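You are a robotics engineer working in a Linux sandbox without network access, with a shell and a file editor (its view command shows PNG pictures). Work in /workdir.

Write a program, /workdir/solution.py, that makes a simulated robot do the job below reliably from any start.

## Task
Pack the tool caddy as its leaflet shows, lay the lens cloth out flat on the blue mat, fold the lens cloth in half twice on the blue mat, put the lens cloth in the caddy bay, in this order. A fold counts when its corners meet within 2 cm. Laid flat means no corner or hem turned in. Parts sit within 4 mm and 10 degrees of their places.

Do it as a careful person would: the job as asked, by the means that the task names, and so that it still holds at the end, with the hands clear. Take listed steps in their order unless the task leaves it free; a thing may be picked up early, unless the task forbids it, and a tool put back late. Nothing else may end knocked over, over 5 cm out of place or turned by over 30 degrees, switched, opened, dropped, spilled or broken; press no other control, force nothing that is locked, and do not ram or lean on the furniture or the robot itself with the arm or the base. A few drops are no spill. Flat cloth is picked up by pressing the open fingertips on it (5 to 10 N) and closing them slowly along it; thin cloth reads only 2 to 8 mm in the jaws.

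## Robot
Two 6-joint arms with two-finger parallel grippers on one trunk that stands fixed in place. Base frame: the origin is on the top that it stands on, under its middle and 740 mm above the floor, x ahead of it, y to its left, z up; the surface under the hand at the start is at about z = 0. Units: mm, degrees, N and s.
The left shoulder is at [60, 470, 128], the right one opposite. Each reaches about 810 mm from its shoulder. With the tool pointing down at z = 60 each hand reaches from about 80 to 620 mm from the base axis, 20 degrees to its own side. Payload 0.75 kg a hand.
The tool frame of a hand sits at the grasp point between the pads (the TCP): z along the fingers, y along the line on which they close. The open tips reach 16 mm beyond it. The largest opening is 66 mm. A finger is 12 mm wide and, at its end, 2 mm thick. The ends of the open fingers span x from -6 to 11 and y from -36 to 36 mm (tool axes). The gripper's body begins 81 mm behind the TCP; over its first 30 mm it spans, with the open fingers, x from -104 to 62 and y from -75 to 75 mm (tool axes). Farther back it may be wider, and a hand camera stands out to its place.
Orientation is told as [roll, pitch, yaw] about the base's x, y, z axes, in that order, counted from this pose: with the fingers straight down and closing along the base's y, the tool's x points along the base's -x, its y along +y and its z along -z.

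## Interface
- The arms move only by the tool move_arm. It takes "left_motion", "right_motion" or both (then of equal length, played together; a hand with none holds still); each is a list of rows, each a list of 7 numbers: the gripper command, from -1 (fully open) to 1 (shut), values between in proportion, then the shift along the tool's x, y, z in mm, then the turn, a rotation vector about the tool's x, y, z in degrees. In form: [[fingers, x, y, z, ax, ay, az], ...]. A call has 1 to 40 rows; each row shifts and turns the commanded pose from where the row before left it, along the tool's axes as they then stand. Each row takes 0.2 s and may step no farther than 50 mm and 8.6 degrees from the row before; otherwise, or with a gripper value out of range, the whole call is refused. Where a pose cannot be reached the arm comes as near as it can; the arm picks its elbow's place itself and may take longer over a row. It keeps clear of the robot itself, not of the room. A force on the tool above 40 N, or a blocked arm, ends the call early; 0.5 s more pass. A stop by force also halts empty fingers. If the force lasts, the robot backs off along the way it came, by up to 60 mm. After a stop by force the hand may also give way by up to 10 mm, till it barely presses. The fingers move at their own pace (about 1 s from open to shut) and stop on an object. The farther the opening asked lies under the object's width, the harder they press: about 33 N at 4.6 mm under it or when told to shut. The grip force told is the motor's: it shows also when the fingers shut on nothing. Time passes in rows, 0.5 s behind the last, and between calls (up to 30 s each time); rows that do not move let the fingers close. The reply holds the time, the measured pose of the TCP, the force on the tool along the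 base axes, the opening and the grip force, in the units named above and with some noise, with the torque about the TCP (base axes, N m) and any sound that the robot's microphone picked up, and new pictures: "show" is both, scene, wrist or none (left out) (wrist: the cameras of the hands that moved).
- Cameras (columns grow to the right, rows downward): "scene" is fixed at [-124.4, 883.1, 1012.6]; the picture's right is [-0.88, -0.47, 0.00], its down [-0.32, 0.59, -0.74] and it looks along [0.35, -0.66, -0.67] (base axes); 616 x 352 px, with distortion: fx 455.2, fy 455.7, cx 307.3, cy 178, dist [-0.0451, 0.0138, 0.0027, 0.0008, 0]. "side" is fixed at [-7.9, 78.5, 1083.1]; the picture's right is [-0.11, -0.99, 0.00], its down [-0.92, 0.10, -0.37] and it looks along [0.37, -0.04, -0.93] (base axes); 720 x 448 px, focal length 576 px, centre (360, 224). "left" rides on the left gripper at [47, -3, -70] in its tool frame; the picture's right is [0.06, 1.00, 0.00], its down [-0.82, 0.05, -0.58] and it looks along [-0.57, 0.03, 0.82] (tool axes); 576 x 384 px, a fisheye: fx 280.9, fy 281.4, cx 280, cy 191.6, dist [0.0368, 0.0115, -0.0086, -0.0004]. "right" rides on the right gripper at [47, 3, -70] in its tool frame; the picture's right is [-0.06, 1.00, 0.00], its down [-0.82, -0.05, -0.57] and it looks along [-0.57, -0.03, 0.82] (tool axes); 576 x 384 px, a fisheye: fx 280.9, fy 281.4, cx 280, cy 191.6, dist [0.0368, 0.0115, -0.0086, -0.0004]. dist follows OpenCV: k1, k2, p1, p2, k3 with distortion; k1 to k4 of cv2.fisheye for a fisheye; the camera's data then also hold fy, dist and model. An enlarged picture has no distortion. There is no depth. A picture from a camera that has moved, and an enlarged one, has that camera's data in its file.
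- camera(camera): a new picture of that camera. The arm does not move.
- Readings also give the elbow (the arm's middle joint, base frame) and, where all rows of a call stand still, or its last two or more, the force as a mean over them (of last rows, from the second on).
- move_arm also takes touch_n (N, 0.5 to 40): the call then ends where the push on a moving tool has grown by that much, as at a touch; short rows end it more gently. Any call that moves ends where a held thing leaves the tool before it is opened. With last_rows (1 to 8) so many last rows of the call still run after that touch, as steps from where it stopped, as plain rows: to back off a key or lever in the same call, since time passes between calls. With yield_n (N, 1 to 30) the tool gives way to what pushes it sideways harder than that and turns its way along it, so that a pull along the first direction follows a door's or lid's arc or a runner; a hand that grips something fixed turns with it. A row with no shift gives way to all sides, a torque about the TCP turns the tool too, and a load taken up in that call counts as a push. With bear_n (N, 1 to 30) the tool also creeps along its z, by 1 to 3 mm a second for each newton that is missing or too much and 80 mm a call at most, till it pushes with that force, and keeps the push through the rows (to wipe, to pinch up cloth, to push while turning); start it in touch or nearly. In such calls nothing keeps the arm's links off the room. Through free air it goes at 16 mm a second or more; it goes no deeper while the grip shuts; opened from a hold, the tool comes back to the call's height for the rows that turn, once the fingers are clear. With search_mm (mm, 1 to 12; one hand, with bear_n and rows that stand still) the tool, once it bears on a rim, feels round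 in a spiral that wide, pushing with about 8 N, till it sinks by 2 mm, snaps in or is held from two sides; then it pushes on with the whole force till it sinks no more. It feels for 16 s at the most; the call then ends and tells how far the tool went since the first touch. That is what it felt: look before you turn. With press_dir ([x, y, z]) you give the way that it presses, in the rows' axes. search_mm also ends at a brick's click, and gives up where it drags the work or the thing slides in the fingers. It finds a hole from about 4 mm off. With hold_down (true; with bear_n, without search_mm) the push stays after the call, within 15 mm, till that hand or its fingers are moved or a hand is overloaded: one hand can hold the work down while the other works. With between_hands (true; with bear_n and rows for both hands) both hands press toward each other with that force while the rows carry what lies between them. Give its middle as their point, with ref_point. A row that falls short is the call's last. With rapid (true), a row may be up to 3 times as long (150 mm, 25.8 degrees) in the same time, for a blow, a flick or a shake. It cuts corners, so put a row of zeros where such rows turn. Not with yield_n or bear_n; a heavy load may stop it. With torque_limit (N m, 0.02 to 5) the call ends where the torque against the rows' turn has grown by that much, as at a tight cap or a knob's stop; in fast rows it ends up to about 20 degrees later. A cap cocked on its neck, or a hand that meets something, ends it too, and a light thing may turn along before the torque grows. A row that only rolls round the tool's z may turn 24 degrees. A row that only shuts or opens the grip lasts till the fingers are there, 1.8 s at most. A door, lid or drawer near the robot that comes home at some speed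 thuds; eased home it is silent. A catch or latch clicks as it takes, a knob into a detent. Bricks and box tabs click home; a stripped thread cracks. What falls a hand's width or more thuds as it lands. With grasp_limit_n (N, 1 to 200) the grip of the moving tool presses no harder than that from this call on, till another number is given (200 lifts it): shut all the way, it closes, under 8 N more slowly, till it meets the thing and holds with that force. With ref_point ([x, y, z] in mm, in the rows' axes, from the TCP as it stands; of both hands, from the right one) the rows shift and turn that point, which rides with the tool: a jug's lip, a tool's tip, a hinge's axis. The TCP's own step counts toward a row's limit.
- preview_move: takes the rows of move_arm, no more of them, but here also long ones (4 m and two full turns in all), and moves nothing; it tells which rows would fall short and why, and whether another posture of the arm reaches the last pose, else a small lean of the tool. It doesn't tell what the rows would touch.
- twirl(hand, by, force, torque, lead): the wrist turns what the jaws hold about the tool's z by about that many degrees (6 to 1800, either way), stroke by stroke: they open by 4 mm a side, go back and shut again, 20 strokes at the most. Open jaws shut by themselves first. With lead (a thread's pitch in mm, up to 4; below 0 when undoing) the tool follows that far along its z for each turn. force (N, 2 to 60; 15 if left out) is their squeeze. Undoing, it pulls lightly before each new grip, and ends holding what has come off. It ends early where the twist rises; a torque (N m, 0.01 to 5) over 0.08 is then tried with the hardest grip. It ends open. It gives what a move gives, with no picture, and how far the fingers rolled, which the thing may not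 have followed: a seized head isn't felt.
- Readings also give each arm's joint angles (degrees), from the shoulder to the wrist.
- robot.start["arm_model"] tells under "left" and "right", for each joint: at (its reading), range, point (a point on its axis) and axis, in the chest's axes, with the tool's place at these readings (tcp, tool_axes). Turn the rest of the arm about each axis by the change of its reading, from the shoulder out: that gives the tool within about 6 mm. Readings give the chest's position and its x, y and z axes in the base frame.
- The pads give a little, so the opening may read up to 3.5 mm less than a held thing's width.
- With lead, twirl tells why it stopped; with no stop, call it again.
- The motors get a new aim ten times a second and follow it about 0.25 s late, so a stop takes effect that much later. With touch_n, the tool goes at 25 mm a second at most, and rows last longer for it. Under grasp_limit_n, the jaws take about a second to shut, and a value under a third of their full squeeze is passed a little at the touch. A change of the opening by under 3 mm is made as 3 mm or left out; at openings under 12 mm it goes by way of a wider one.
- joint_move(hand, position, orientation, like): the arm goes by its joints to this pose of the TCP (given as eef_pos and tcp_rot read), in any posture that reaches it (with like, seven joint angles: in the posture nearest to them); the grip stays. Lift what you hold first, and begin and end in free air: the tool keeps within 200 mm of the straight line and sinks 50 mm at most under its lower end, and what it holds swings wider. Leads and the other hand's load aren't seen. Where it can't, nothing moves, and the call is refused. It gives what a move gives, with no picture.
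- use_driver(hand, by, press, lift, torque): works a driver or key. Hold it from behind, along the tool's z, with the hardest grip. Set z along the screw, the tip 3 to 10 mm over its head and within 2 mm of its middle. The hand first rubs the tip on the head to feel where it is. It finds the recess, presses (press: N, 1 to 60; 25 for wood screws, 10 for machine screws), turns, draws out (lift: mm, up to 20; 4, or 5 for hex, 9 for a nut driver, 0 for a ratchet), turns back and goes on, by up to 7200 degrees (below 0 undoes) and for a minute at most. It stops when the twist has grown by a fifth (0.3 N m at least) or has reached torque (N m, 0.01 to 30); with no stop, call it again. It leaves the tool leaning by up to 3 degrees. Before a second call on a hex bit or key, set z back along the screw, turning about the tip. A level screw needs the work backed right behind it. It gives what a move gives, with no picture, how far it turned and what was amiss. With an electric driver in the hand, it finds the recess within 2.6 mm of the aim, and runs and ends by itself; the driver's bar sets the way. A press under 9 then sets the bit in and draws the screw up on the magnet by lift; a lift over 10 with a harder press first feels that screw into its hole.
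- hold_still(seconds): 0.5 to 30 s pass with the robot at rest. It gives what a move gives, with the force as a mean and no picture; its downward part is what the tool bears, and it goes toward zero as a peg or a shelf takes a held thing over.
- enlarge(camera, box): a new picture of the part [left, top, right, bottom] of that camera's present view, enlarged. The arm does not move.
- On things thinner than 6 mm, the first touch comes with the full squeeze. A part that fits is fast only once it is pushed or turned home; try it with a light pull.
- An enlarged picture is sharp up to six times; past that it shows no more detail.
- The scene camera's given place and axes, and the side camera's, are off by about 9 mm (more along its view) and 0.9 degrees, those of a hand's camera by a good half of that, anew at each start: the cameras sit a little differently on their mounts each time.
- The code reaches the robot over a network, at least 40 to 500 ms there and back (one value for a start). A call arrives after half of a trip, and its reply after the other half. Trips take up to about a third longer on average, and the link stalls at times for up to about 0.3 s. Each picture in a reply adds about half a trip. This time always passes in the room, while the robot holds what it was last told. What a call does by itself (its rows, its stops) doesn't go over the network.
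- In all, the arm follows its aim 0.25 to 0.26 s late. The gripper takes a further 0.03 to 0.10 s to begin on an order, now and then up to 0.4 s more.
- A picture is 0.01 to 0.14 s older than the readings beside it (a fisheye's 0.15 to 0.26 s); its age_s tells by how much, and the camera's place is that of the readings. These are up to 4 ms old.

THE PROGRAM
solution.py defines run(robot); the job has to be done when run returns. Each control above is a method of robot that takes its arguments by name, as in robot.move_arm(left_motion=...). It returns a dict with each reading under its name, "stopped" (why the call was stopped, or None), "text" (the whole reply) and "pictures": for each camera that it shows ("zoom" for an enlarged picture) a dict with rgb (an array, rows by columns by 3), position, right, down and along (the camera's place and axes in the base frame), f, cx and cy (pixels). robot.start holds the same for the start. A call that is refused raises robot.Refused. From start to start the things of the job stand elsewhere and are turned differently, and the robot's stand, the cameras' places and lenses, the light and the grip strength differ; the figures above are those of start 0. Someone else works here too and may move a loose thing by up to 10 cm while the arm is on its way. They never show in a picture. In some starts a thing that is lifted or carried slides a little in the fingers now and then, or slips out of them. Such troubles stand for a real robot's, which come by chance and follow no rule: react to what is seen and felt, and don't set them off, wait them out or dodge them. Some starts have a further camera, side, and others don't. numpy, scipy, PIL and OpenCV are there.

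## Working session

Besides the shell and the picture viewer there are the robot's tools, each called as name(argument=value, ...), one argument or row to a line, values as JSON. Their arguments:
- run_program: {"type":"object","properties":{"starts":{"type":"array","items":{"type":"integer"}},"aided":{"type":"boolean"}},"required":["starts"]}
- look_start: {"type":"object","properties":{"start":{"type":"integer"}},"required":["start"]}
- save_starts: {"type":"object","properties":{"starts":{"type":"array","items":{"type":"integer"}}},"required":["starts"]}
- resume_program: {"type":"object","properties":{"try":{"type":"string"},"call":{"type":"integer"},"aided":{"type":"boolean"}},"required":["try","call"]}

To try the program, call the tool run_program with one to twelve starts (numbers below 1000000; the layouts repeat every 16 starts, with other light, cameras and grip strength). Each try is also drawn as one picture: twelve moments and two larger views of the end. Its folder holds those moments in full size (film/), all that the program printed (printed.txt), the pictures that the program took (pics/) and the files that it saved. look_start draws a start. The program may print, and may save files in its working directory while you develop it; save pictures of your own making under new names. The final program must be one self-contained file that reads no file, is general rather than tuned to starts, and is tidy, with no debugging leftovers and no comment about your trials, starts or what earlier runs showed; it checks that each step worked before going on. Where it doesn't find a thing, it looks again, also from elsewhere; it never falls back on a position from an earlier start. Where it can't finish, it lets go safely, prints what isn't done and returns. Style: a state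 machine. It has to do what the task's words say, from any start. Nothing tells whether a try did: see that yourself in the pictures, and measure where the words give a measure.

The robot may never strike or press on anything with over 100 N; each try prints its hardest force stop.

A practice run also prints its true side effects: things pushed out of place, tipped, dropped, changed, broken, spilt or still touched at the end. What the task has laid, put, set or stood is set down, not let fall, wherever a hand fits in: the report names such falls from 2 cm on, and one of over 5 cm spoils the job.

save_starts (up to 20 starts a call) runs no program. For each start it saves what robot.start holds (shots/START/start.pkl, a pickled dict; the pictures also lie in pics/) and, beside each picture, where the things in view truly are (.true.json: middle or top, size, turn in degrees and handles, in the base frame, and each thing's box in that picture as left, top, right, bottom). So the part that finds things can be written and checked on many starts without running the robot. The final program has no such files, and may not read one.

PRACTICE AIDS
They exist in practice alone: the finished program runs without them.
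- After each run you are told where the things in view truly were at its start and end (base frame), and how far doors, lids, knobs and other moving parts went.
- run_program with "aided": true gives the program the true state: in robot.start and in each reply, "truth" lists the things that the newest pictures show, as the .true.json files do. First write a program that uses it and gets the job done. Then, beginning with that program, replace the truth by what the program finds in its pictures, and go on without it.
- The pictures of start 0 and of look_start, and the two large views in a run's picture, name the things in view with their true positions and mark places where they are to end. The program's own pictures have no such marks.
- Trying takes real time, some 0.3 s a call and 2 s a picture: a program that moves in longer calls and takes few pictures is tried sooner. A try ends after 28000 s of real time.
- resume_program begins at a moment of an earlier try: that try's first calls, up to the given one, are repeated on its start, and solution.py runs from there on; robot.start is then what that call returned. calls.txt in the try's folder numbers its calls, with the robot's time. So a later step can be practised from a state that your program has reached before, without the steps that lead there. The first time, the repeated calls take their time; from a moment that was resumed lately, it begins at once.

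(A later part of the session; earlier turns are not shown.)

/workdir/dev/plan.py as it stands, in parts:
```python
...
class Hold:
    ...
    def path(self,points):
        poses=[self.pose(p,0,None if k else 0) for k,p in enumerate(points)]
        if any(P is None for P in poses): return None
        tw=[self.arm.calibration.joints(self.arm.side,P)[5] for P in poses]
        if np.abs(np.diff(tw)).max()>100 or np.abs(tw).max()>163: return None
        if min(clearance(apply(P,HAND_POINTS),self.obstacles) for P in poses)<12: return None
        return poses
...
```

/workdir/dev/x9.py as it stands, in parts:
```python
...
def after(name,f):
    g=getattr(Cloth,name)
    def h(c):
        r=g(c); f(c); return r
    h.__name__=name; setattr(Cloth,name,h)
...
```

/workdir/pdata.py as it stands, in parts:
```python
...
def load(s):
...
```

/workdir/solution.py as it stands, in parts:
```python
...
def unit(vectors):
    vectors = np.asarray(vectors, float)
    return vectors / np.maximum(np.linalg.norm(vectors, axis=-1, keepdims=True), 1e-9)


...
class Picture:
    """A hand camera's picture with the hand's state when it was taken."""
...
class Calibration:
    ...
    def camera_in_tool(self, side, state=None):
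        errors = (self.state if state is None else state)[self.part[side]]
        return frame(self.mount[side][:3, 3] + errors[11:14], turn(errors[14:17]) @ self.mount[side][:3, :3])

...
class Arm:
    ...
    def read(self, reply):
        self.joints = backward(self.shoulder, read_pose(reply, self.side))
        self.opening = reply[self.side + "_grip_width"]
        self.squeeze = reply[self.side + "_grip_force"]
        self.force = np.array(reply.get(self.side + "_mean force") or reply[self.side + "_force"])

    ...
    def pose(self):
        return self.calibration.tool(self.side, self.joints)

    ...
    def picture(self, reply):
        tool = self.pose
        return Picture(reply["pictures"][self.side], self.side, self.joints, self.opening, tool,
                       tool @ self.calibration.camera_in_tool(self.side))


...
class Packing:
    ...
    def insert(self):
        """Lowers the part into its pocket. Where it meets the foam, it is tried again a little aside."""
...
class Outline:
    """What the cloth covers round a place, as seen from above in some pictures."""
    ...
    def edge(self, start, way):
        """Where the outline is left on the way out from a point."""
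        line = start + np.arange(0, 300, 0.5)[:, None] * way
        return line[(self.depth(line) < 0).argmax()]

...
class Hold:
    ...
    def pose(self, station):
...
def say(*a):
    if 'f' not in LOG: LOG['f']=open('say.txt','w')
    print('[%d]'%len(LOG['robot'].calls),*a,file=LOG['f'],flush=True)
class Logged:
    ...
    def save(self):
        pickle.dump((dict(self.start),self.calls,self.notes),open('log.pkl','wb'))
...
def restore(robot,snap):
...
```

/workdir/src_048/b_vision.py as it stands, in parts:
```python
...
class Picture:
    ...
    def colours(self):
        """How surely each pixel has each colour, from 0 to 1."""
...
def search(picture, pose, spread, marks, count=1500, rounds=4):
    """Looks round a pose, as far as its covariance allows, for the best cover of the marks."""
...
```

View /workdir/tmp/a.png

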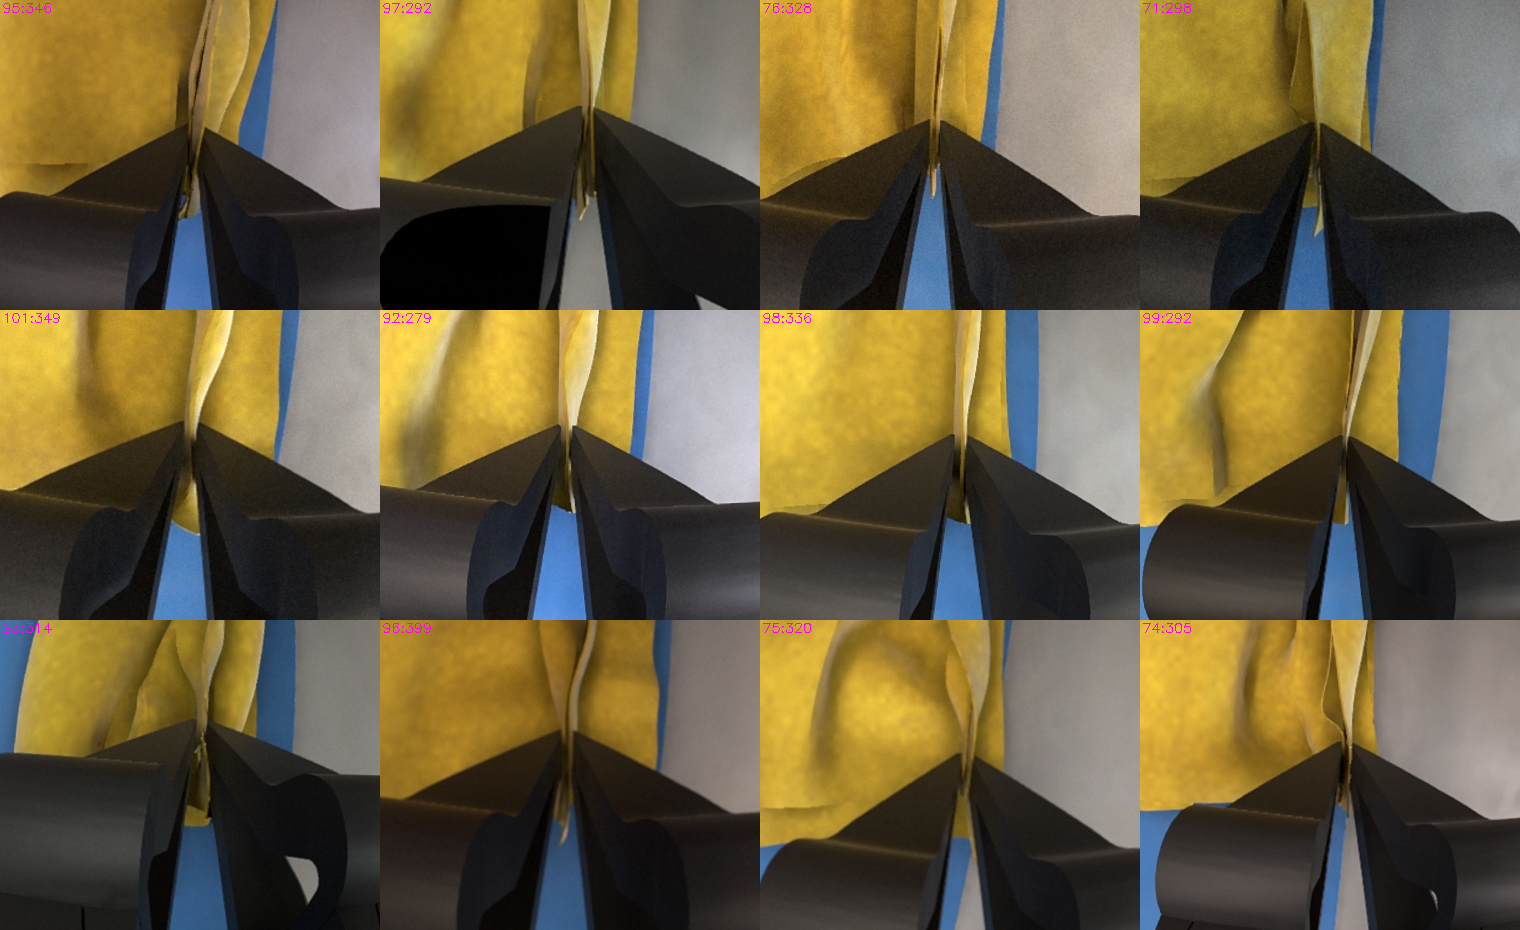

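```bash
cd /workdir && cat off.py; cat src/h_outline.py; cat dev/log.py | head -60; cat tmp/b94.py
```

```text
"""offline: restore the program's state at a logged cloth state"""
import pic,pickle,numpy as np,solution as S
from solution import *
class Stop(Exception): pass
class Bot:
    Refused=Stop
    def __init__(s,r): s.start=r; s.calls=[]
    def __getattr__(s,n): raise Stop(n)
def states(run,name):
    st,calls,notes=L=pic.load(run)
    return L,[(n[0],notes[i+1][2]) for i,n in enumerate(notes) if n[1]=='state' and n[2]==name]
def picture(w,calls,n,side=None):
    r=calls[n-1][2]; side=side or next(iter(r['pictures'])); pic.rgb(r['pictures'][side]); a=getattr(w,side); a.read(r); return a.picture(r)
def at(L,n,snap):
    r=L[1][n-1][2]; b=Bot(r); S.LOG['robot']=b; S.LOG['f']=open('tmp/off.txt','w'); S.FROM='x'
    w=S.restore(b,pickle.loads(snap)); S.begin=lambda r:w
    return S.setup(b)


# ---------------------------------------------------------------- seeing the cloth

CLOTH, LAYER = 240.0, 2.0


def fit_rectangle(points, pose, half, give=0.0, doubt=20.0):
    """Pose and half sizes of the rectangle, near a given one, whose sides meet most of the points.

    Its sizes may change by about give, and its turn by about doubt.
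    """
    change = np.zeros(5)
    prior = np.diag(1 / np.array([50.0, 50.0, doubt, give + 1e-3, give + 1e-3]) ** 2)
    for scale in (16, 16, 10, 6, 4, 3, 2, 2):
        local = apply(inverse(pose @ upright(*change[:3])), points)[:, :2]
        excess = np.abs(local) - half - change[3:]
        across = np.eye(2)[excess.argmax(1)]
        normals, errors = across * np.sign(local), excess.max(1)
        slopes = np.c_[normals, np.radians(local[:, 0] * normals[:, 1] - local[:, 1] * normals[:, 0]), across]
        weights = 0.1 / (1 + (errors / np.where(errors > 0, 2 * scale, scale)) ** 2) ** 2
        change += np.linalg.solve(prior + slopes.T @ (slopes * weights[:, None]),
                                  slopes.T @ (weights * errors) - prior @ change)
    return pose @ upright(*change[:3]), half + change[3:]


def best_rectangle(points, half, give, guesses):
    def misfit(fit):
        local = apply(inverse(fit[0]), points)[:, :2]
        return np.minimum(np.abs((np.abs(local) - fit[1]).max(1)), 8).mean()

    return min((fit_rectangle(points, guess, half, give) for guess in guesses), key=misfit)


def cloth_at(picture, points):
    return picture.shows(points) & (sample(picture.colours["yellow"], picture.project(points)) > 0.5)


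@dataclass
class Corner:
    pose: np.ndarray        # where the two hems meet, with x along one of them
    side: int               # the other hem runs to the left of that (1) or to the right (-1)
    missing: float          # how far the cloth stays away from that place

    @property
    def point(self):
        return self.pose[:3, 3]

    def inward(self, along, across):
        return apply(self.pose, (along, across * self.side, 0))


class Outline:
    """What the cloth covers round a place, as seen from above in some pictures."""

    def __init__(self, pictures, middle, reach, height, solids=(), cell=1.25):
        self.pictures, self.low, self.cell, self.height = pictures, np.asarray(middle[:2]) - reach, cell, height
        ticks = np.arange(0, 2 * reach, cell)
        points = level(self.low + grid(ticks, ticks), height)
        coarse = level(self.low + cell + grid(ticks[::3], ticks[::3]), height)
        cover = np.full(len(points), np.nan)
        for picture in pictures:
            eye = picture.camera[:3, 3]
            hidden = hidden_by(solids, eye, coarse, 4).reshape(len(ticks[::3]), -1)
            hidden = hidden.repeat(3, 0).repeat(3, 1)[:len(ticks), :len(ticks)].ravel()
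            seen = picture.shows(points) & (unit(eye - points)[:, 2] > 0.4) & ~hidden
            cover = np.fmin(cover, np.where(seen, sample(picture.colours["yellow"], picture.project(points)), np.nan))
        cover = cover.reshape(len(ticks), -1)
        unseen = np.isnan(cover)
        nearest = ndimage.distance_transform_edt(unseen, return_distances=False, return_indices=True)
        mask = self._largest(cover[tuple(nearest)] > 0.5, ~unseen)
        self.area = mask.sum() * cell ** 2
        depths = ndimage.distance_transform_edt(mask) - ndimage.distance_transform_edt(~mask)
        self.depths = (depths * cell).astype(np.float32)
        rim = mask & ~ndimage.binary_erosion(mask)
        sure = ndimage.binary_erosion(~unseen, iterations=2)
        self.points = points[(rim & sure).ravel()]
        self.in_view = len(self.points) / max(1, rim.sum())
        self.middle = points[mask.ravel()].mean(0) if mask.any() else points.mean(0)

    @staticmethod
    def _largest(mask, seen):
        """The patch of which most was seen, with the dark lines between its folds closed."""
        mask = cv2.morphologyEx(mask.astype(np.uint8), cv2.MORPH_CLOSE, np.ones((5, 5), np.uint8))
        labels, count = ndimage.label(mask)
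        sizes = np.bincount(labels[seen], minlength=count + 2)[1:]
        return ndimage.binary_fill_holes(labels == sizes.argmax() + 1)

    def depth(self, points):
        """How far inside the outline points lie; below zero outside."""
        return sample(self.depths, ((np.asarray(points)[..., :2] - self.low) / self.cell)[..., ::-1])

    def edge(self, start, way):
        """Where the outline is left on the way out from a point."""
        line = start + np.arange(0, 300, 0.5)[:, None] * way
        return line[(self.depth(line) < 0).argmax()]

    def inside(self, point, depth):
        """The spot nearest to a point that lies so deep inside the outline."""
        spots = point + level(grid(span(50, 2), span(50, 2)), 0)
        return spots[(np.linalg.norm(spots - point, axis=1) + 10 * np.maximum(depth - self.depth(spots), 0)).argmin()]

    def corner(self, way, side, near=None):
        """The corner from which the cloth spreads along the heading way and to one side of it."""
        points = self.points
        if near is not None:
            points = points[np.linalg.norm(points - near, axis=1) < 60]
        if len(points) < 20:
            return None
        tip = points[(points @ about_z(way + 45 * side)[:, 0]).argmin()]
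        to_middle = upright(CLOTH / 2, side * CLOTH / 2)
        square, _ = best_rectangle(points[np.linalg.norm(points - tip, axis=1) < 50], np.full(2, CLOTH / 2), 0.0,
                                   [upright(*tip[:2], way + turned, self.height) @ to_middle for turned in (0, -25, 25)])
        pose = square @ inverse(to_middle)
        return Corner(pose, side, max(0.0, -float(self.depth(pose[:3, 3]))))

    def matches(self, later, near):
        """Whether a later outline is about the same near a point."""
        points = later.points[np.linalg.norm(later.points - near, axis=1) < 60]
        return len(points) > 10 and np.percentile(np.abs(self.depth(points)), 30) < 7

    def hem(self, guess):
        """Pose of the middle of the whole hem that lies near a guessed one, with x pointing outward."""
        points = self.points[np.abs(apply(inverse(guess), self.points)[:, 0]) < 60]
        inward = upright(-CLOTH / 2, 0)
        return fit_rectangle(points, guess @ inward, np.full(2, CLOTH / 2), doubt=6)[0] @ inverse(inward)

    def rectangle(self, half, give=0.0):
        """Pose and half sizes of the rectangle that fits best."""
        return best_rectangle(self.points, np.array(half), give,
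                              [upright(*self.middle[:2], yaw, self.height) for yaw in span(45, 15)])
import pickle, time, base64, traceback
LOG={}
def say(*a):
    if 'f' not in LOG: LOG['f']=open('say.txt','w')
    print('[%d]'%len(LOG['robot'].calls),*a,file=LOG['f'],flush=True)
class Logged:
    def __init__(self, robot):
        self._robot=robot; self.start=robot.start; self.Refused=robot.Refused; self.calls=[]; self.notes=[]
    def __getattr__(self, name):
        def call(**kw):
            r=getattr(self._robot,name)(**kw)
            slim=dict(r); slim['pictures']={k:{**v,'rgb':int(v['rgb'].sum())} for k,v in r.get('pictures',{}).items()}
            self.calls.append((name,kw,slim))
            if r.get('stopped') or 'out of reach' in r['text']: say('  call',name,'stopped:',(r['stopped'] or 'OUT OF REACH')[:90])
            return r
        return call
    def note(self,*a): self.notes.append((len(self.calls),)+a)
    def save(self):
        pickle.dump((dict(self.start),self.calls,self.notes),open('log.pkl','wb'))
def snapshot(body):
    return dict(room=(body.right_edge,), cal=body.calibration.__dict__, arms={a.side:(a.aim,a.grip,a.friction.__dict__) for a in (body.left,body.right)})
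def restore(robot,snap):
    body=Workplace.__new__(Workplace); body.robot=robot; body.reply=robot.start
    body.calibration=Calibration.__new__(Calibration); body.calibration.__dict__.update(snap['cal'])
    body.left,body.right=(Arm(robot,body.calibration,s) for s in ('left','right'))
    for a in (body.left,body.right):
        a.aim,a.grip,f=snap['arms'][a.side]; a.friction.__dict__.update(f); a.lost=False
    body.locator=Locator(body.calibration)
    body.backdrop=[s.placed(body.caddy) for s in (LEAFLET,WALL)]; body.right_edge=body.caddy[1,3]-470
    return body
def snap(body,tag=''):
    body.robot.note('snap',pickle.dumps(snapshot(body))); pass
def begin(robot):
    if 'SNAPS' in globals(): return restore(robot,pickle.loads(base64.b64decode(SNAPS[min(SNAPS,key=lambda t:abs(t-robot.start['time_s']))])))
    w=Workplace(robot); w.get_ready(); snap(w); return w
def shot(w,box=None,cam='side'):
    r=w.robot.enlarge(camera=cam,box=box) if box else w.robot.camera(camera=cam)
    c=truth(r,'lens cloth')
    if c: print(' [%d]'%len(w.robot.calls),' '.join('%d,%d,%d'%tuple(p) for p in c[0]['own_corners']),c[0]['lies_open'],int(c[0]['top_z']))
    return c[0] if c else None
def truth(reply,name):
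    return [t for t in (reply.get('truth') or []) if t['name']==name]
def run(robot):
    np.set_printoptions(suppress=True,precision=2,linewidth=200)
    robot=LOG['robot']=Logged(robot)
    try: trial(robot)
    except Exception: say(traceback.format_exc()); print(traceback.format_exc()[-300:])
    finally: robot.save()
import sys,pickle,numpy as np,pic
sys.path.insert(0,'.')
import solution as lib
from solution import *
import __main__
for k in dir(lib): setattr(__main__,k,getattr(lib,k))
st,calls,notes=pic.load('048_start94')
snaps=[n for n in notes if n[1]=='snap' and n[0]<=93]
class U(pickle.Unpickler):
    def find_class(s,m,n):
        return getattr(lib,n) if hasattr(lib,n) and not m.startswith(('numpy','builtins','collections')) else super().find_class(m,n)
import io
snap=U(io.BytesIO(snaps[-1][2])).load()
class R: pass
r=R(); rep=calls[92][2]; pic.rgb(rep['pictures']['right']); r.start=rep
w=lib.restore(r,snap) if hasattr(lib,'restore') else None
p=w.right.picture(rep)
print(p.camera[:3,3])
pose=upright(636.8,-437.4,-83,0.6)
for s in w.furniture:
    print(Search(p,SHAPES['battery'],[s]).marks(pose)[1], s.distance(p.camera[None,:3,3]))
print([(t['name'],t.get('middle')) for t in rep['truth']])
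lib.say=lambda *a:None
pk=Packing(w,None)
for n in range(24,94):
    rep=calls[n-1][2]
    if 'right' not in rep['pictures'] or n>30 and n not in (31,32,42,43,79,93): continue
    pic.rgb(rep["pictures"]["right"]); r.start=rep; w=lib.restore(r,snap); pk.place=w; p=w.right.picture(rep)
    pk.observe(p)
    print(n,p.camera[:3,3].round(),[(q.pose[:2,3].round().tolist(),round(q.score,2)) if q.pose is not None else None for q in pk.parts[5:7]])
for n in (28,29,30,31):
    rep=calls[n-1][2]; r.start=rep; w=lib.restore(r,snap); pk.place=w; p=w.right.picture(rep)
    print(n,[(f.pose[:2,3].round().tolist(),round(float(f.score),2),round(float(f.in_view),2)) for f in Search(p,SHAPES['battery'],pk.fixed).anywhere((-40,w.right_edge),(770,w.right_edge+570))])
    S=Search(p,SHAPES['battery'],pk.fixed); f=S.fit(upright(579,-488,-126,0),ON_TABLE); print('   true',f.pose[:3,3].round(),f.score,f.in_view)
```

```bash
cd /workdir && cat > tmp/spine.py <<'E'
import sys,pickle,numpy as np,pic,io,re,glob,cv2
sys.path.insert(0,'.')
import solution as lib
from solution import *
lib.say=lambda *a:None
class U(pickle.Unpickler):
    def find_class(s,m,n):
        return getattr(lib,n) if hasattr(lib,n) and not m.startswith(('numpy','builtins','collections')) else super().find_class(m,n)
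class R: pass
def C(line):
    m=re.search(r'(-?\d+,-?\d+,-?\d+ ){4}open',line)
    return m and np.array([list(map(int,p.split(','))) for p in m[0].split()[:4]])
V=lambda t:np.array(list(map(int,t.split(','))))
OUT=[]
for d in sorted(glob.glob('runs/04[678]*')):
    L=[l for l in open(d+'/say.txt') if 'why' not in l]
    ii=[i for i,l in enumerate(L) if '>> fold_once' in l]; jj=[i for i,l in enumerate(L) if 'lifts clear True' in l]
    if not ii or not jj: continue
    i=ii[-1]; c=C([l for l in L[:i] if 'overview' in l][-1]); k=np.argsort(c[:,0]); n,f=k[:2],k[2:]; order=[n[c[n,1].argmax()],f[c[f,1].argmax()],f[c[f,1].argmin()],n[c[n,1].argmin()]]
    j=jj[-1]; i=max(i for i,l in enumerate(L[:j]) if '>> fold_twice' in l)
    S=L[i:]; e=next((j for j,l in enumerate(S) if '<< fold_tw' in l),len(S)); after=[l for l in S[e:] if 'overview' in l][:1]; S=S[:e]
    if not after: continue
    leads=[l for l in S if 'lead l' in l and ' r ' in l]; num=lambda l:int(re.match(r'\[(\d+)\]',l)[1])
    st,calls,notes=pic.load(d[5:]); snap=U(io.BytesIO([n for n in notes if n[1]=='snap' and n[0]<=num(S[0])][-1][2])).load()
    def pics(n):
        rep=calls[n-1][2]; [pic.rgb(p) for p in rep['pictures'].values()]; r=R(); r.start=rep; w=lib.restore(r,snap)
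        return {s:getattr(w,s).picture(rep) for s in rep['pictures']}
    first=[l for l in L[:i] if 'overview' in l][-1]
    OUT.append(dict(id=d[-2:],strip=pics(num(first)),up=pics(num(leads[-3])),land=pics(num(leads[-2])),rel=pics(num(leads[-1])),final=pics(num(after[0])),
        before=C(first)[order],at_land=C(leads[-2])[order],at_rel=C(leads[-1])[order],end=C(after[0])[order],tips=[V(re.search(a+r' (-?\d+,\S+)',leads[-2])[1]) for a in ('lead l',' r')]))
for o in OUT:
    for k in ('strip','up','land','rel','final'):
        for p in o[k].values():
            y=p.colours['yellow']; 
            for a in list(p.__dict__):
                if a=='colours': p.__dict__[a]={'yellow':y}
pickle.dump(OUT,open('tmp/f2pics.pkl','wb'))
print(len(OUT),list(OUT[0]['land']['left'].__dict__))
E
PYTHONPATH=.:$PYTHONPATH python3 tmp/spine.py; ls -la tmp/f2pics.pkl; sed -n '/^class Picture/,/^def \|^class [A-OQ-Z]/p' src/b_vision.py | head -70
```

```text
-rw-r--r-- 1 agent agent 1518385081 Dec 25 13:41 tmp/f2pics.pkl
class Picture:
    """A hand camera's picture with the hand's state when it was taken."""

    def __init__(self, data, side, joints, opening, tool, camera):
        self.side, self.joints, self.opening = side, joints, opening
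        self.tool, self.camera = tool, camera
        self.focal = np.array([data["f"], data.get("fy", data["f"])])
        self.centre = np.array([data["cx"], data["cy"]])
        self.bend = np.r_[np.asarray(data["dist"], float)[3::-1], 1.0]
        self.size = np.array(data["rgb"].shape[1::-1])
        self.rgb = self._balanced(cv2.GaussianBlur(data["rgb"].astype(np.float32), (0, 0), 0.7))
        self.contrast = 16 * np.sqrt(self.rgb)
        self.hue, self.saturation, self.value = cv2.split(cv2.cvtColor(self.rgb, cv2.COLOR_RGB2HSV))

    @staticmethod
    def _balanced(rgb):
        """Takes out the colour cast, so that the grey top comes out grey."""
        pixels = rgb[::4, ::4].reshape(-1, 3) + 1
        pixels = pixels[(pixels.min(1) > 45) & (pixels.max(1) < 240)]
        gain = np.ones(3, np.float32)
        for limit in (0.3, 0.15):
            shown = pixels * gain
            grey = pixels[shown.min(1) > (1 - limit) * shown.max(1)]
            if len(grey) > 200:
                gain = 1 / np.median(grey / grey.mean(1, keepdims=True), axis=0)
        return rgb * gain

    @cached_property
    def colours(self):
        """How surely each pixel has each colour, from 0 to 1."""
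        vivid = ramp(self.saturation, 0.18, 0.32) * ramp(self.value, 18, 34)
        maps = {name: vivid * ramp((high - low) / 2 - np.abs(wrap(self.hue - (low + high) / 2)), -2, 2)
                for name, (low, high) in HUES.items()}
        maps["plain"] = 1 - ramp(self.saturation, 0.28, 0.42) * ramp(self.value, 18, 34)
        shade = self.value / self._ground(1 - vivid)
        maps["dark"] = ramp(shade, 0.76, 0.58) * maps["plain"]
        maps["light"] = ramp(shade, 1.05, 1.3) * maps["plain"]
        return maps

    def _ground(self, grey):
        """Brightness that the bare top has about each pixel."""
        value, grey = self.value[::4, ::4], grey[::4, ::4]
        ground = np.quantile(value[grey >= np.median(grey)], 0.65)
        for _ in range(4):
            weight = 1e-3 + grey * (value > 0.72 * ground) * (value < 1.3 * ground)
            ground = blurred(weight * value, 8) / blurred(weight, 8)
        return cv2.resize(ground + 1, self.value.shape[::-1])

    def pixels(self, local):
        """Pixels of points given in the camera's axes."""
        radius = np.hypot(local[..., 0], local[..., 1]) + 1e-9
        angle = np.minimum(np.arctan2(radius, local[..., 2]), 1.5)
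        stretch = angle * np.polyval(self.bend, angle ** 2) / radius
        return local[..., :2] * stretch[..., None] * self.focal + self.centre

    def project(self, points):
        return self.pixels(apply(inverse(self.camera), points))

    def on_plane(self, pixels, height):
        """Places at the given height that the pixels show."""
        offset = (np.asarray(pixels, float) - self.centre) / self.focal
        radius = np.linalg.norm(offset, axis=-1, keepdims=True) + 1e-9
        angle = radius.copy()
        for _ in range(4):
            angle = radius / np.polyval(self.bend, angle ** 2)
        rays = np.concatenate([offset / radius * np.sin(angle), np.cos(angle)], -1)
        rays = rays @ self.camera[:3, :3].T
        eye = self.camera[:3, 3]
        return eye + rays * (height - eye[2]) / np.minimum(rays[..., 2:], -0.05)
bash: 18070 Killed                     PYTHONPATH=.:$PYTHONPATH python3 tmp/spine.py
```

```bash
cd /workdir && rm tmp/f2pics.pkl && python3 - <<'E'
s=open('tmp/spine.py').read()
s=s.replace("return {s:getattr(w,s).picture(rep) for s in rep['pictures']}",
"return {s:({k:rep['pictures'][s][k] for k in ('f','fy','cx','cy','dist','rgb')},s,a.joints,a.opening,a.pose,a.pose@a.calibration.camera_in_tool(s)) for s in rep['pictures'] for a in [getattr(w,s)]}")
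s=s[:s.index("for o in OUT:")]+"pickle.dump(OUT,open('tmp/f2pics.pkl','wb')); print(len(OUT))\n"
open('tmp/spine.py','w').write(s)
E
PYTHONPATH=.:$PYTHONPATH python3 tmp/spine.py; ls -la tmp/f2pics.pkl
cat > tmp/spine2.py <<'E'
import sys,pickle,numpy as np,cv2
sys.path.insert(0,'.')
from solution import *
O=pickle.load(open('tmp/f2pics.pkl','rb')); T=[]
for o in O:
    if o['id'] not in sys.argv[2:]: continue
    for s in ('left','right'):
        if s not in o[sys.argv[1]]: continue
        im=np.clip(o[sys.argv[1]][s][0]['rgb']*1.25,0,255).astype(np.uint8); im=cv2.resize(im,(384,256)); cv2.putText(im,o['id']+s,(2,12),0,.45,(255,0,255)); T.append(im)
T+=[T[0]*0]*(-len(T)%4); cv2.imwrite('tmp/a.png',np.vstack([np.hstack(T[i:i+4]) for i in range(0,len(T),4)])[...,::-1])
E
python3 tmp/spine2.py land 95 97 01 92 96 99
```

```text
33
-rw-r--r-- 1 agent agent 175357422 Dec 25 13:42 tmp/f2pics.pkl
```

View /workdir/tmp/a.png

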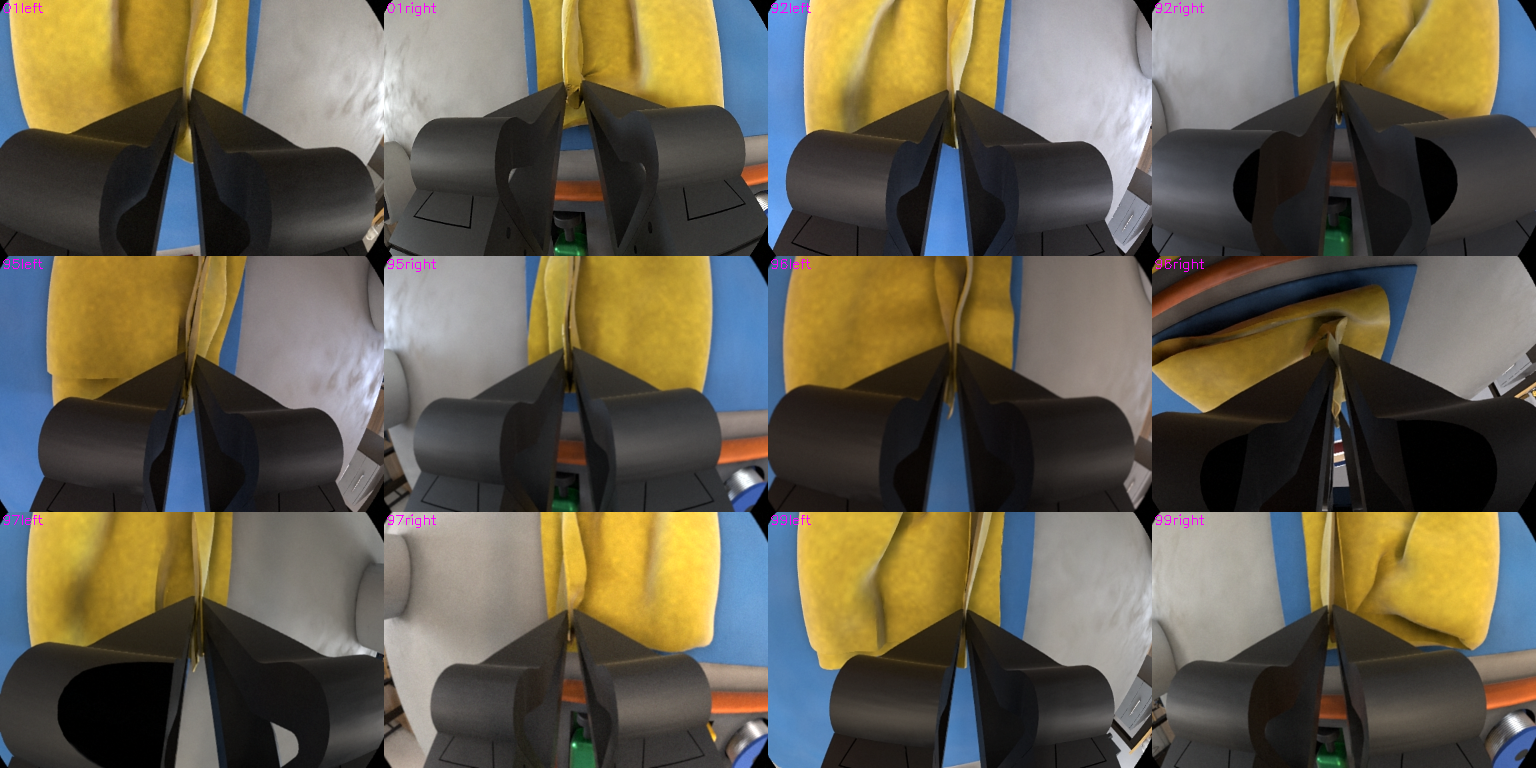

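```bash
cd /workdir && cat > tmp/spine3.py <<'E'
import sys,pickle,numpy as np,cv2
sys.path.insert(0,'.')
from solution import *
O=pickle.load(open('tmp/f2pics.pkl','rb')); R=[]
def ext(ol,start,way): return (ol.edge(start,way)-start)@way
for o in O:
    b=o['before']; way=unit(((b[0]+b[3])-(b[1]+b[2]))*(1.,1,0)); right=np.array([-way[1],way[0],0])  # way = toward the near hem
    tl,tr=(t.astype(float) for t in o['tips']); mid=(tl+tr)/2
    P=[Picture(*o['land'][s]) for s in ('left','right')]
    row=[int(o['id'])]
    hi=Outline(P[:1],mid,150,12); lo=Outline(P[:1],mid,150,4); hr=Outline(P[1:],mid,150,12)
    S=lambda ol,t,k:np.median([ext(ol,t+right*j-40*way,-way)+40 for j in k])
    sl,sm,sr=S(hi,tl,(-4,0,4,8)),S(hi,tl,(20,28,36,44)),S(hr,tr,(-12,-8,-4,0))
    hem=np.median([ext(lo,tl+right*j,way) for j in (15,25,35)])
    e=o['end']; F=Outline([Picture(*p) for p in o['final'].values()],mid-40*way,150,6)
    fs=S(F,tl,(-4,0,4,8))
    f=lambda p:(p-tl)@way
    R.append(row+[sl,sm,sr,hem,f(e[0]),f(e[3]),fs,f(e[2]),f(e[1]),e[2,2],e[1,2],o['at_rel'][2,2]])
R=np.array(R); np.save('tmp/sp.npy',R)
print('id sl sm sr hem c0 c3 finalspine in out zin zout'); print(R[np.argsort(R[:,8])].round().astype(int))
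E
python3 tmp/spine3.py; python3 - <<'E'
import numpy as np
R=np.load('/workdir/tmp/sp.npy'); i,sl,sm,sr,hem,c0,c3,fs,inn,out,zi,zo,_=R.T
for n,x in dict(sl_c0=2*sl+c0,sl_c3=2*sl+c3,sm_c3=2*sm+c3,sl_hem=2*sl+hem,sm_hem=2*sm+hem,fs_c0=2*fs+c0,fs_c3=2*fs+c3,fs_hem=2*fs+hem).items():
    print(n,'mean %.0f sd %.1f'%(x.mean(),x.std()),*['r %.2f slope %.2f res %.1f/%.1f |'%(np.corrcoef(x,y)[0,1],np.polyfit(x,y,1)[0],(y-np.polyval(np.polyfit(x,y,1),x)).std(),y.std()) for y in (inn,out,(inn+out)/2)])
E
```

```text
id sl sm sr hem c0 c3 finalspine in out zin zout
[[ 78  98 102 110  14  17  22  99   5  14   5  25   5]
 [ 93  63  64  61  25  32  27  66  14  28  10  26  23]
 [ 69  99 102  98  16  19  23 101  20  10  14   9  12]
 [ 96  89  86  94  40  27  43  94  20  17   9  21   9]
 [ 74  92  91  90  16  19  15  95  22  16   5  21   7]
 [ 75  92  90  76  17  11  23  94  22  14   4  21   3]
 [ 72  98  96  99  14  10  16 100  26  16   4  11   6]
 [ 79  97  97  92  14  13  20  95  27  18   9   9   9]
 [ 91  77  79  81  21  27  18  84  28  21   8  11   9]
 [ 81  82  83  82  18  26  23  82  29  22   7  22  11]
 [ 70  91  90  91  17  16  23  90  29  27   7  10  12]
 [ 82  92  91  89  18  22  23  92  30  13  13   5  24]
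 [  1  85  84  86  34  28  39  92  30  18   6  20   7]
 [ 80  94  93  43  15  18  22  95  31  23  12  15  18]
 [ 98  91  92  97  22  28  21  95  31  15  13  20  22]
 [ 85  94  96  67  22  24  25  98  32  14  16  15  21]
 [ 68  40  40 103  15  12  19  96  32  15   3  19   5]
 [  3  83  84  62  23  28  29  85  32  34  10  18  11]
 [ 84  91  90  84  24  23  27  92  32  27   8  11   8]
 [ 86  90  92  94  15  21  16  91  32  14  10  25  12]
 [ 90  98  97  95  26  19  32 101  33  11  17  13  18]
 [ 92  80  78  82  30  25  28  83  33  24  15  17  20]
 [ 87  94  95  93  24  21  31  94  33  25   3  17  10]
 [ 88  80  84  84  21  25  19  84  34  34   6  22  16]
 [ 99  90  89  89  24  27  26  92  36  17   9  11  15]
 [  2  90  91  96  23  28  29  93  38  21   3   9   2]
 [ 16  86  86  86  24  27  28  91  45  22   4  22  16]
 [ 77  85  83  77  22  27  14  88  45  22  15  16  16]
 [ 95  76  74  78  28  24  17  80  45  37   3  14   8]
 [ 97  83  81  83  24  14  21  87  45  24   1  14   1]
 [ 76  78  80  88  24  17  19  81  50  42   5   5   5]
 [ 71  79  78  76  21  21  27  80  51  45   2  15  30]
 [ 83  80  82  83  21  18   8  80  63  18   7  12  34]]
sl_c0 mean 194 sd 22.5 r -0.22 slope -0.11 res 10.7/11.0 | r -0.30 slope -0.11 res 8.2/8.6 | r -0.30 slope -0.11 res 8.0/8.4 |
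sl_c3 mean 195 sd 24.5 r -0.29 slope -0.13 res 10.5/11.0 | r -0.32 slope -0.11 res 8.1/8.6 | r -0.35 slope -0.12 res 7.9/8.4 |
sm_c3 mean 195 sd 24.6 r -0.30 slope -0.14 res 10.5/11.0 | r -0.32 slope -0.11 res 8.1/8.6 | r -0.36 slope -0.12 res 7.8/8.4 |
sl_hem mean 194 sd 22.6 r -0.17 slope -0.08 res 10.8/11.0 | r -0.29 slope -0.11 res 8.2/8.6 | r -0.26 slope -0.10 res 8.1/8.4 |
sm_hem mean 194 sd 22.6 r -0.20 slope -0.10 res 10.8/11.0 | r -0.30 slope -0.11 res 8.2/8.6 | r -0.28 slope -0.10 res 8.1/8.4 |
fs_c0 mean 202 sd 13.8 r -0.37 slope -0.29 res 10.2/11.0 | r -0.68 slope -0.42 res 6.3/8.6 | r -0.59 slope -0.36 res 6.8/8.4 |
fs_c3 mean 203 sd 17.4 r -0.41 slope -0.26 res 10.0/11.0 | r -0.60 slope -0.30 res 6.9/8.6 | r -0.57 slope -0.28 res 6.9/8.4 |
fs_hem mean 202 sd 14.7 r -0.28 slope -0.21 res 10.6/11.0 | r -0.62 slope -0.36 res 6.7/8.6 | r -0.50 slope -0.28 res 7.3/8.4 |
```

```bash
cd /workdir && cat > tmp/spine4.py <<'E'
import pickle,numpy as np,itertools
R=np.load('tmp/sp.npy'); O=pickle.load(open('tmp/f2pics.pkl','rb'))
E=[]
for o in O:
    b=o['before']; way=((b[0]+b[3])-(b[1]+b[2]))*(1.,1,0); way/=np.linalg.norm(way); left=-np.array([-way[1],way[0],0])
    E.append((o['end']-o['tips'][0]*(1,1,0))@np.array([way,left,[0,0,1]]).T)
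E=np.array(E); np.save('tmp/E.npy',E)
i,sl,sm,sr,hem,c0,c3,fs,inn,out,zi,zo,_=R.T
ok=~np.isin(i,(68,93))
for n,x in dict(sl_c0=2*sl+c0,sl_c3=2*sl+c3,sl_hem=2*sl+hem,sm_hem=2*sm+hem,sl=sl,fs_hem=2*fs+hem).items():
    x=x[ok]; print(n,'mean %.0f sd %.1f'%(x.mean(),x.std()),*['r %.2f slope %.2f res %.1f/%.1f |'%(np.corrcoef(x,y)[0,1],np.polyfit(x,y,1)[0],(y-np.polyval(np.polyfit(x,y,1),x)).std(),y.std()) for y in (inn[ok],out[ok],(inn+out)[ok]/2)])
def spread(e,k=2): return max(np.linalg.norm((a-b)[:k]) for a in e for b in e)
def rate(shifts,sel):
    s=np.array([[spread(e+np.outer([0,1,1,0],[*d,0]),k) for k in (2,3)] for e,d in zip(E[sel],shifts[sel])]); return (s<=20).mean(0).round(2),np.median(s,0).round(1)
Z=np.zeros((len(E),2)); sel=ok
print('as is',rate(Z,sel))
bot=E[:,[0,3],:2].mean(1); top=E[:,[1,2],:2].mean(1); d=bot-top
print('oracle beyond',rate(d*(1,0),sel),'lateral',rate(d*(0,1),sel),'both',rate(d,sel))
print('sd of d',d[sel].std(0),d[sel].mean(0))
for n,v in dict(c3=E[:,3]-E[:,0],io=E[:,2]-E[:,1]).items(): print(n,v[sel].mean(0).round(1),v[sel].std(0).round(1))
X=np.c_[np.ones(len(R)),sl,hem]; w=np.linalg.lstsq(X[sel],d[sel,0],rcond=None)[0]; print(w,(d[sel,0]-X[sel]@w).std()); print('reg',rate(np.c_[X@w,0*sl],sel),rate(np.c_[X@w,d[:,1]],sel))
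for k in np.argsort(i): print(int(i[k]),d[k].round(),'pred %.0f'%(X@w)[k],'c3',(E[k,3]-E[k,0]).round(),'io',(E[k,2]-E[k,1]).round(),'%.0f'%spread(E[k]))
E
python3 tmp/spine4.py
```

```text
sl_c0 mean 198 sd 12.2 r -0.64 slope -0.57 res 8.3/10.8 | r -0.71 slope -0.51 res 6.1/8.7 | r -0.77 slope -0.54 res 5.5/8.5 |
sl_c3 mean 200 sd 16.0 r -0.65 slope -0.44 res 8.2/10.8 | r -0.59 slope -0.32 res 7.0/8.7 | r -0.71 slope -0.38 res 6.0/8.5 |
sl_hem mean 198 sd 12.3 r -0.58 slope -0.51 res 8.8/10.8 | r -0.67 slope -0.47 res 6.5/8.7 | r -0.71 slope -0.49 res 6.0/8.5 |
sm_hem mean 198 sd 12.5 r -0.61 slope -0.53 res 8.6/10.8 | r -0.67 slope -0.47 res 6.4/8.7 | r -0.73 slope -0.50 res 5.9/8.5 |
sl mean 88 sd 6.7 r -0.64 slope -1.03 res 8.4/10.8 | r -0.70 slope -0.91 res 6.2/8.7 | r -0.76 slope -0.97 res 5.6/8.5 |
fs_hem mean 203 sd 12.6 r -0.56 slope -0.48 res 9.0/10.8 | r -0.67 slope -0.46 res 6.5/8.7 | r -0.69 slope -0.47 res 6.2/8.5 |
as is (array([0.42, 0.32]), array([21.5, 23.4]))
oracle beyond (array([0.52, 0.35]), array([19.9, 22.4])) lateral (array([0.48, 0.35]), array([21.3, 22.6])) both (array([0.58, 0.42]), array([17.1, 20.5]))
sd of d [10.19317483  7.99987284] [-4.94522879  1.14333898]
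c3 [ 1.9 -2.1  1.8] [7.  7.  2.8]
io [11.5  7.3 -7.3] [ 9.7 13.5  7.4]
[-124.55531786    1.15603084    0.81076768] 7.098052833649246
reg (array([0.45, 0.26]), array([20.8, 24.2])) (array([0.52, 0.29]), array([19.9, 22.6]))
1 [  9. -14.] pred 2 c3 [11.  5.  7.] io [ 12.   5. -14.] 22
2 [-1. -3.] pred -1 c3 [ 1. -0.  1.] io [17.  2. -6.] 17
3 [-4.  7.] pred -10 c3 [ 2. -4.  0.] io [-2. 16. -8.] 18
16 [-6.  2.] pred -6 c3 [ 1. -7.  0.] io [ 23.  -9. -18.] 24
68 [-8.  5.] pred -66 c3 [  6. -10.  -2.] io [ 16.   4. -16.] 21
69 [6. 5.] pred 3 c3 [ 3. -5. 10.] io [10.  7.  5.] 14
70 [-9. -3.] pred -5 c3 [ 7. -5.  4.] io [ 3. 24. -3.] 24
71 [-24.   2.] pred -17 c3 [6. 1. 2.] io [  6.  33. -13.] 34
72 [-8. -3.] pred 1 c3 [ 6. -6.  5.] io [10. 19. -7.] 21
74 [-2. -6.] pred -6 c3 [-4. -7.  0.] io [  6.   9. -16.] 16
75 [-1.  3.] pred -4 c3 [12. -7.  1.] io [  8.  30. -17.] 31
76 [-28.   2.] pred -14 c3 [ 2. -2.  2.] io [  8. -10.   0.] 34
77 [-13.   8.] pred -9 c3 [-13.  10.   0.] io [23. 17. -1.] 31
78 [10.  7.] pred 1 c3 [ 6. -4.  2.] io [ -8. -31. -20.] 32
79 [-6. -4.] pred -1 c3 [ 7. -0.  1.] io [ 9. 15.  0.] 18
80 [-7.  0.] pred -4 c3 [  3. -10.  -1.] io [ 8. -1. -3.] 14
81 [-1. -1.] pred -15 c3 [-3. -9. -2.] io [  7.  10. -15.] 12
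82 [ 1. 21.] pred -3 c3 [ 1. -8.  5.] io [17. 31.  8.] 42
83 [-27.   2.] pred -14 c3 [-9.  9.  3.] io [45. -7. -5.] 55
84 [-4.  8.] pred 0 c3 [  4. -10.   2.] io [ 5.  5. -3.] 16
85 [1. 9.] pred 2 c3 [1. 3. 7.] io [18.  3.  1.] 18
86 [-4. 14.] pred -9 c3 [-5. -6.  0.] io [ 19.  18. -15.] 27
87 [-3.  9.] pred 3 c3 [ 11. -10.  -3.] io [  8.  12. -14.] 21
88 [-12.   9.] pred -15 c3 [-6. -3.  0.] io [ -0.  15. -16.] 21
90 [ 4. 10.] pred 9 c3 [ 13. -15.   3.] io [22.  6.  4.] 23
91 [ -2. -12.] pred -19 c3 [-8. -2. -1.] io [ 7. -1. -3.] 16
92 [-2.  4.] pred -7 c3 [ 3. -0.  1.] io [ 9.  9. -2.] 13
93 [9. 8.] pred -32 c3 [-5. -9. -2.] io [-14.  25. -16.] 28
95 [-20.  -9.] pred -13 c3 [-7. 19.  3.] io [  8.  -7. -11.] 28
96 [17. -5.] pred 11 c3 [16.  6.  0.] io [  3.  12. -12.] 26
97 [-17. -13.] pred -8 c3 [ 7. -0.  1.] io [ 22. -11. -13.] 32
98 [ 1. -5.] pred -2 c3 [-7.  1.  3.] io [16.  0. -7.] 16
99 [ 1. -7.] pred -2 c3 [-1.  3.  0.] io [19.  5. -2.] 20
```

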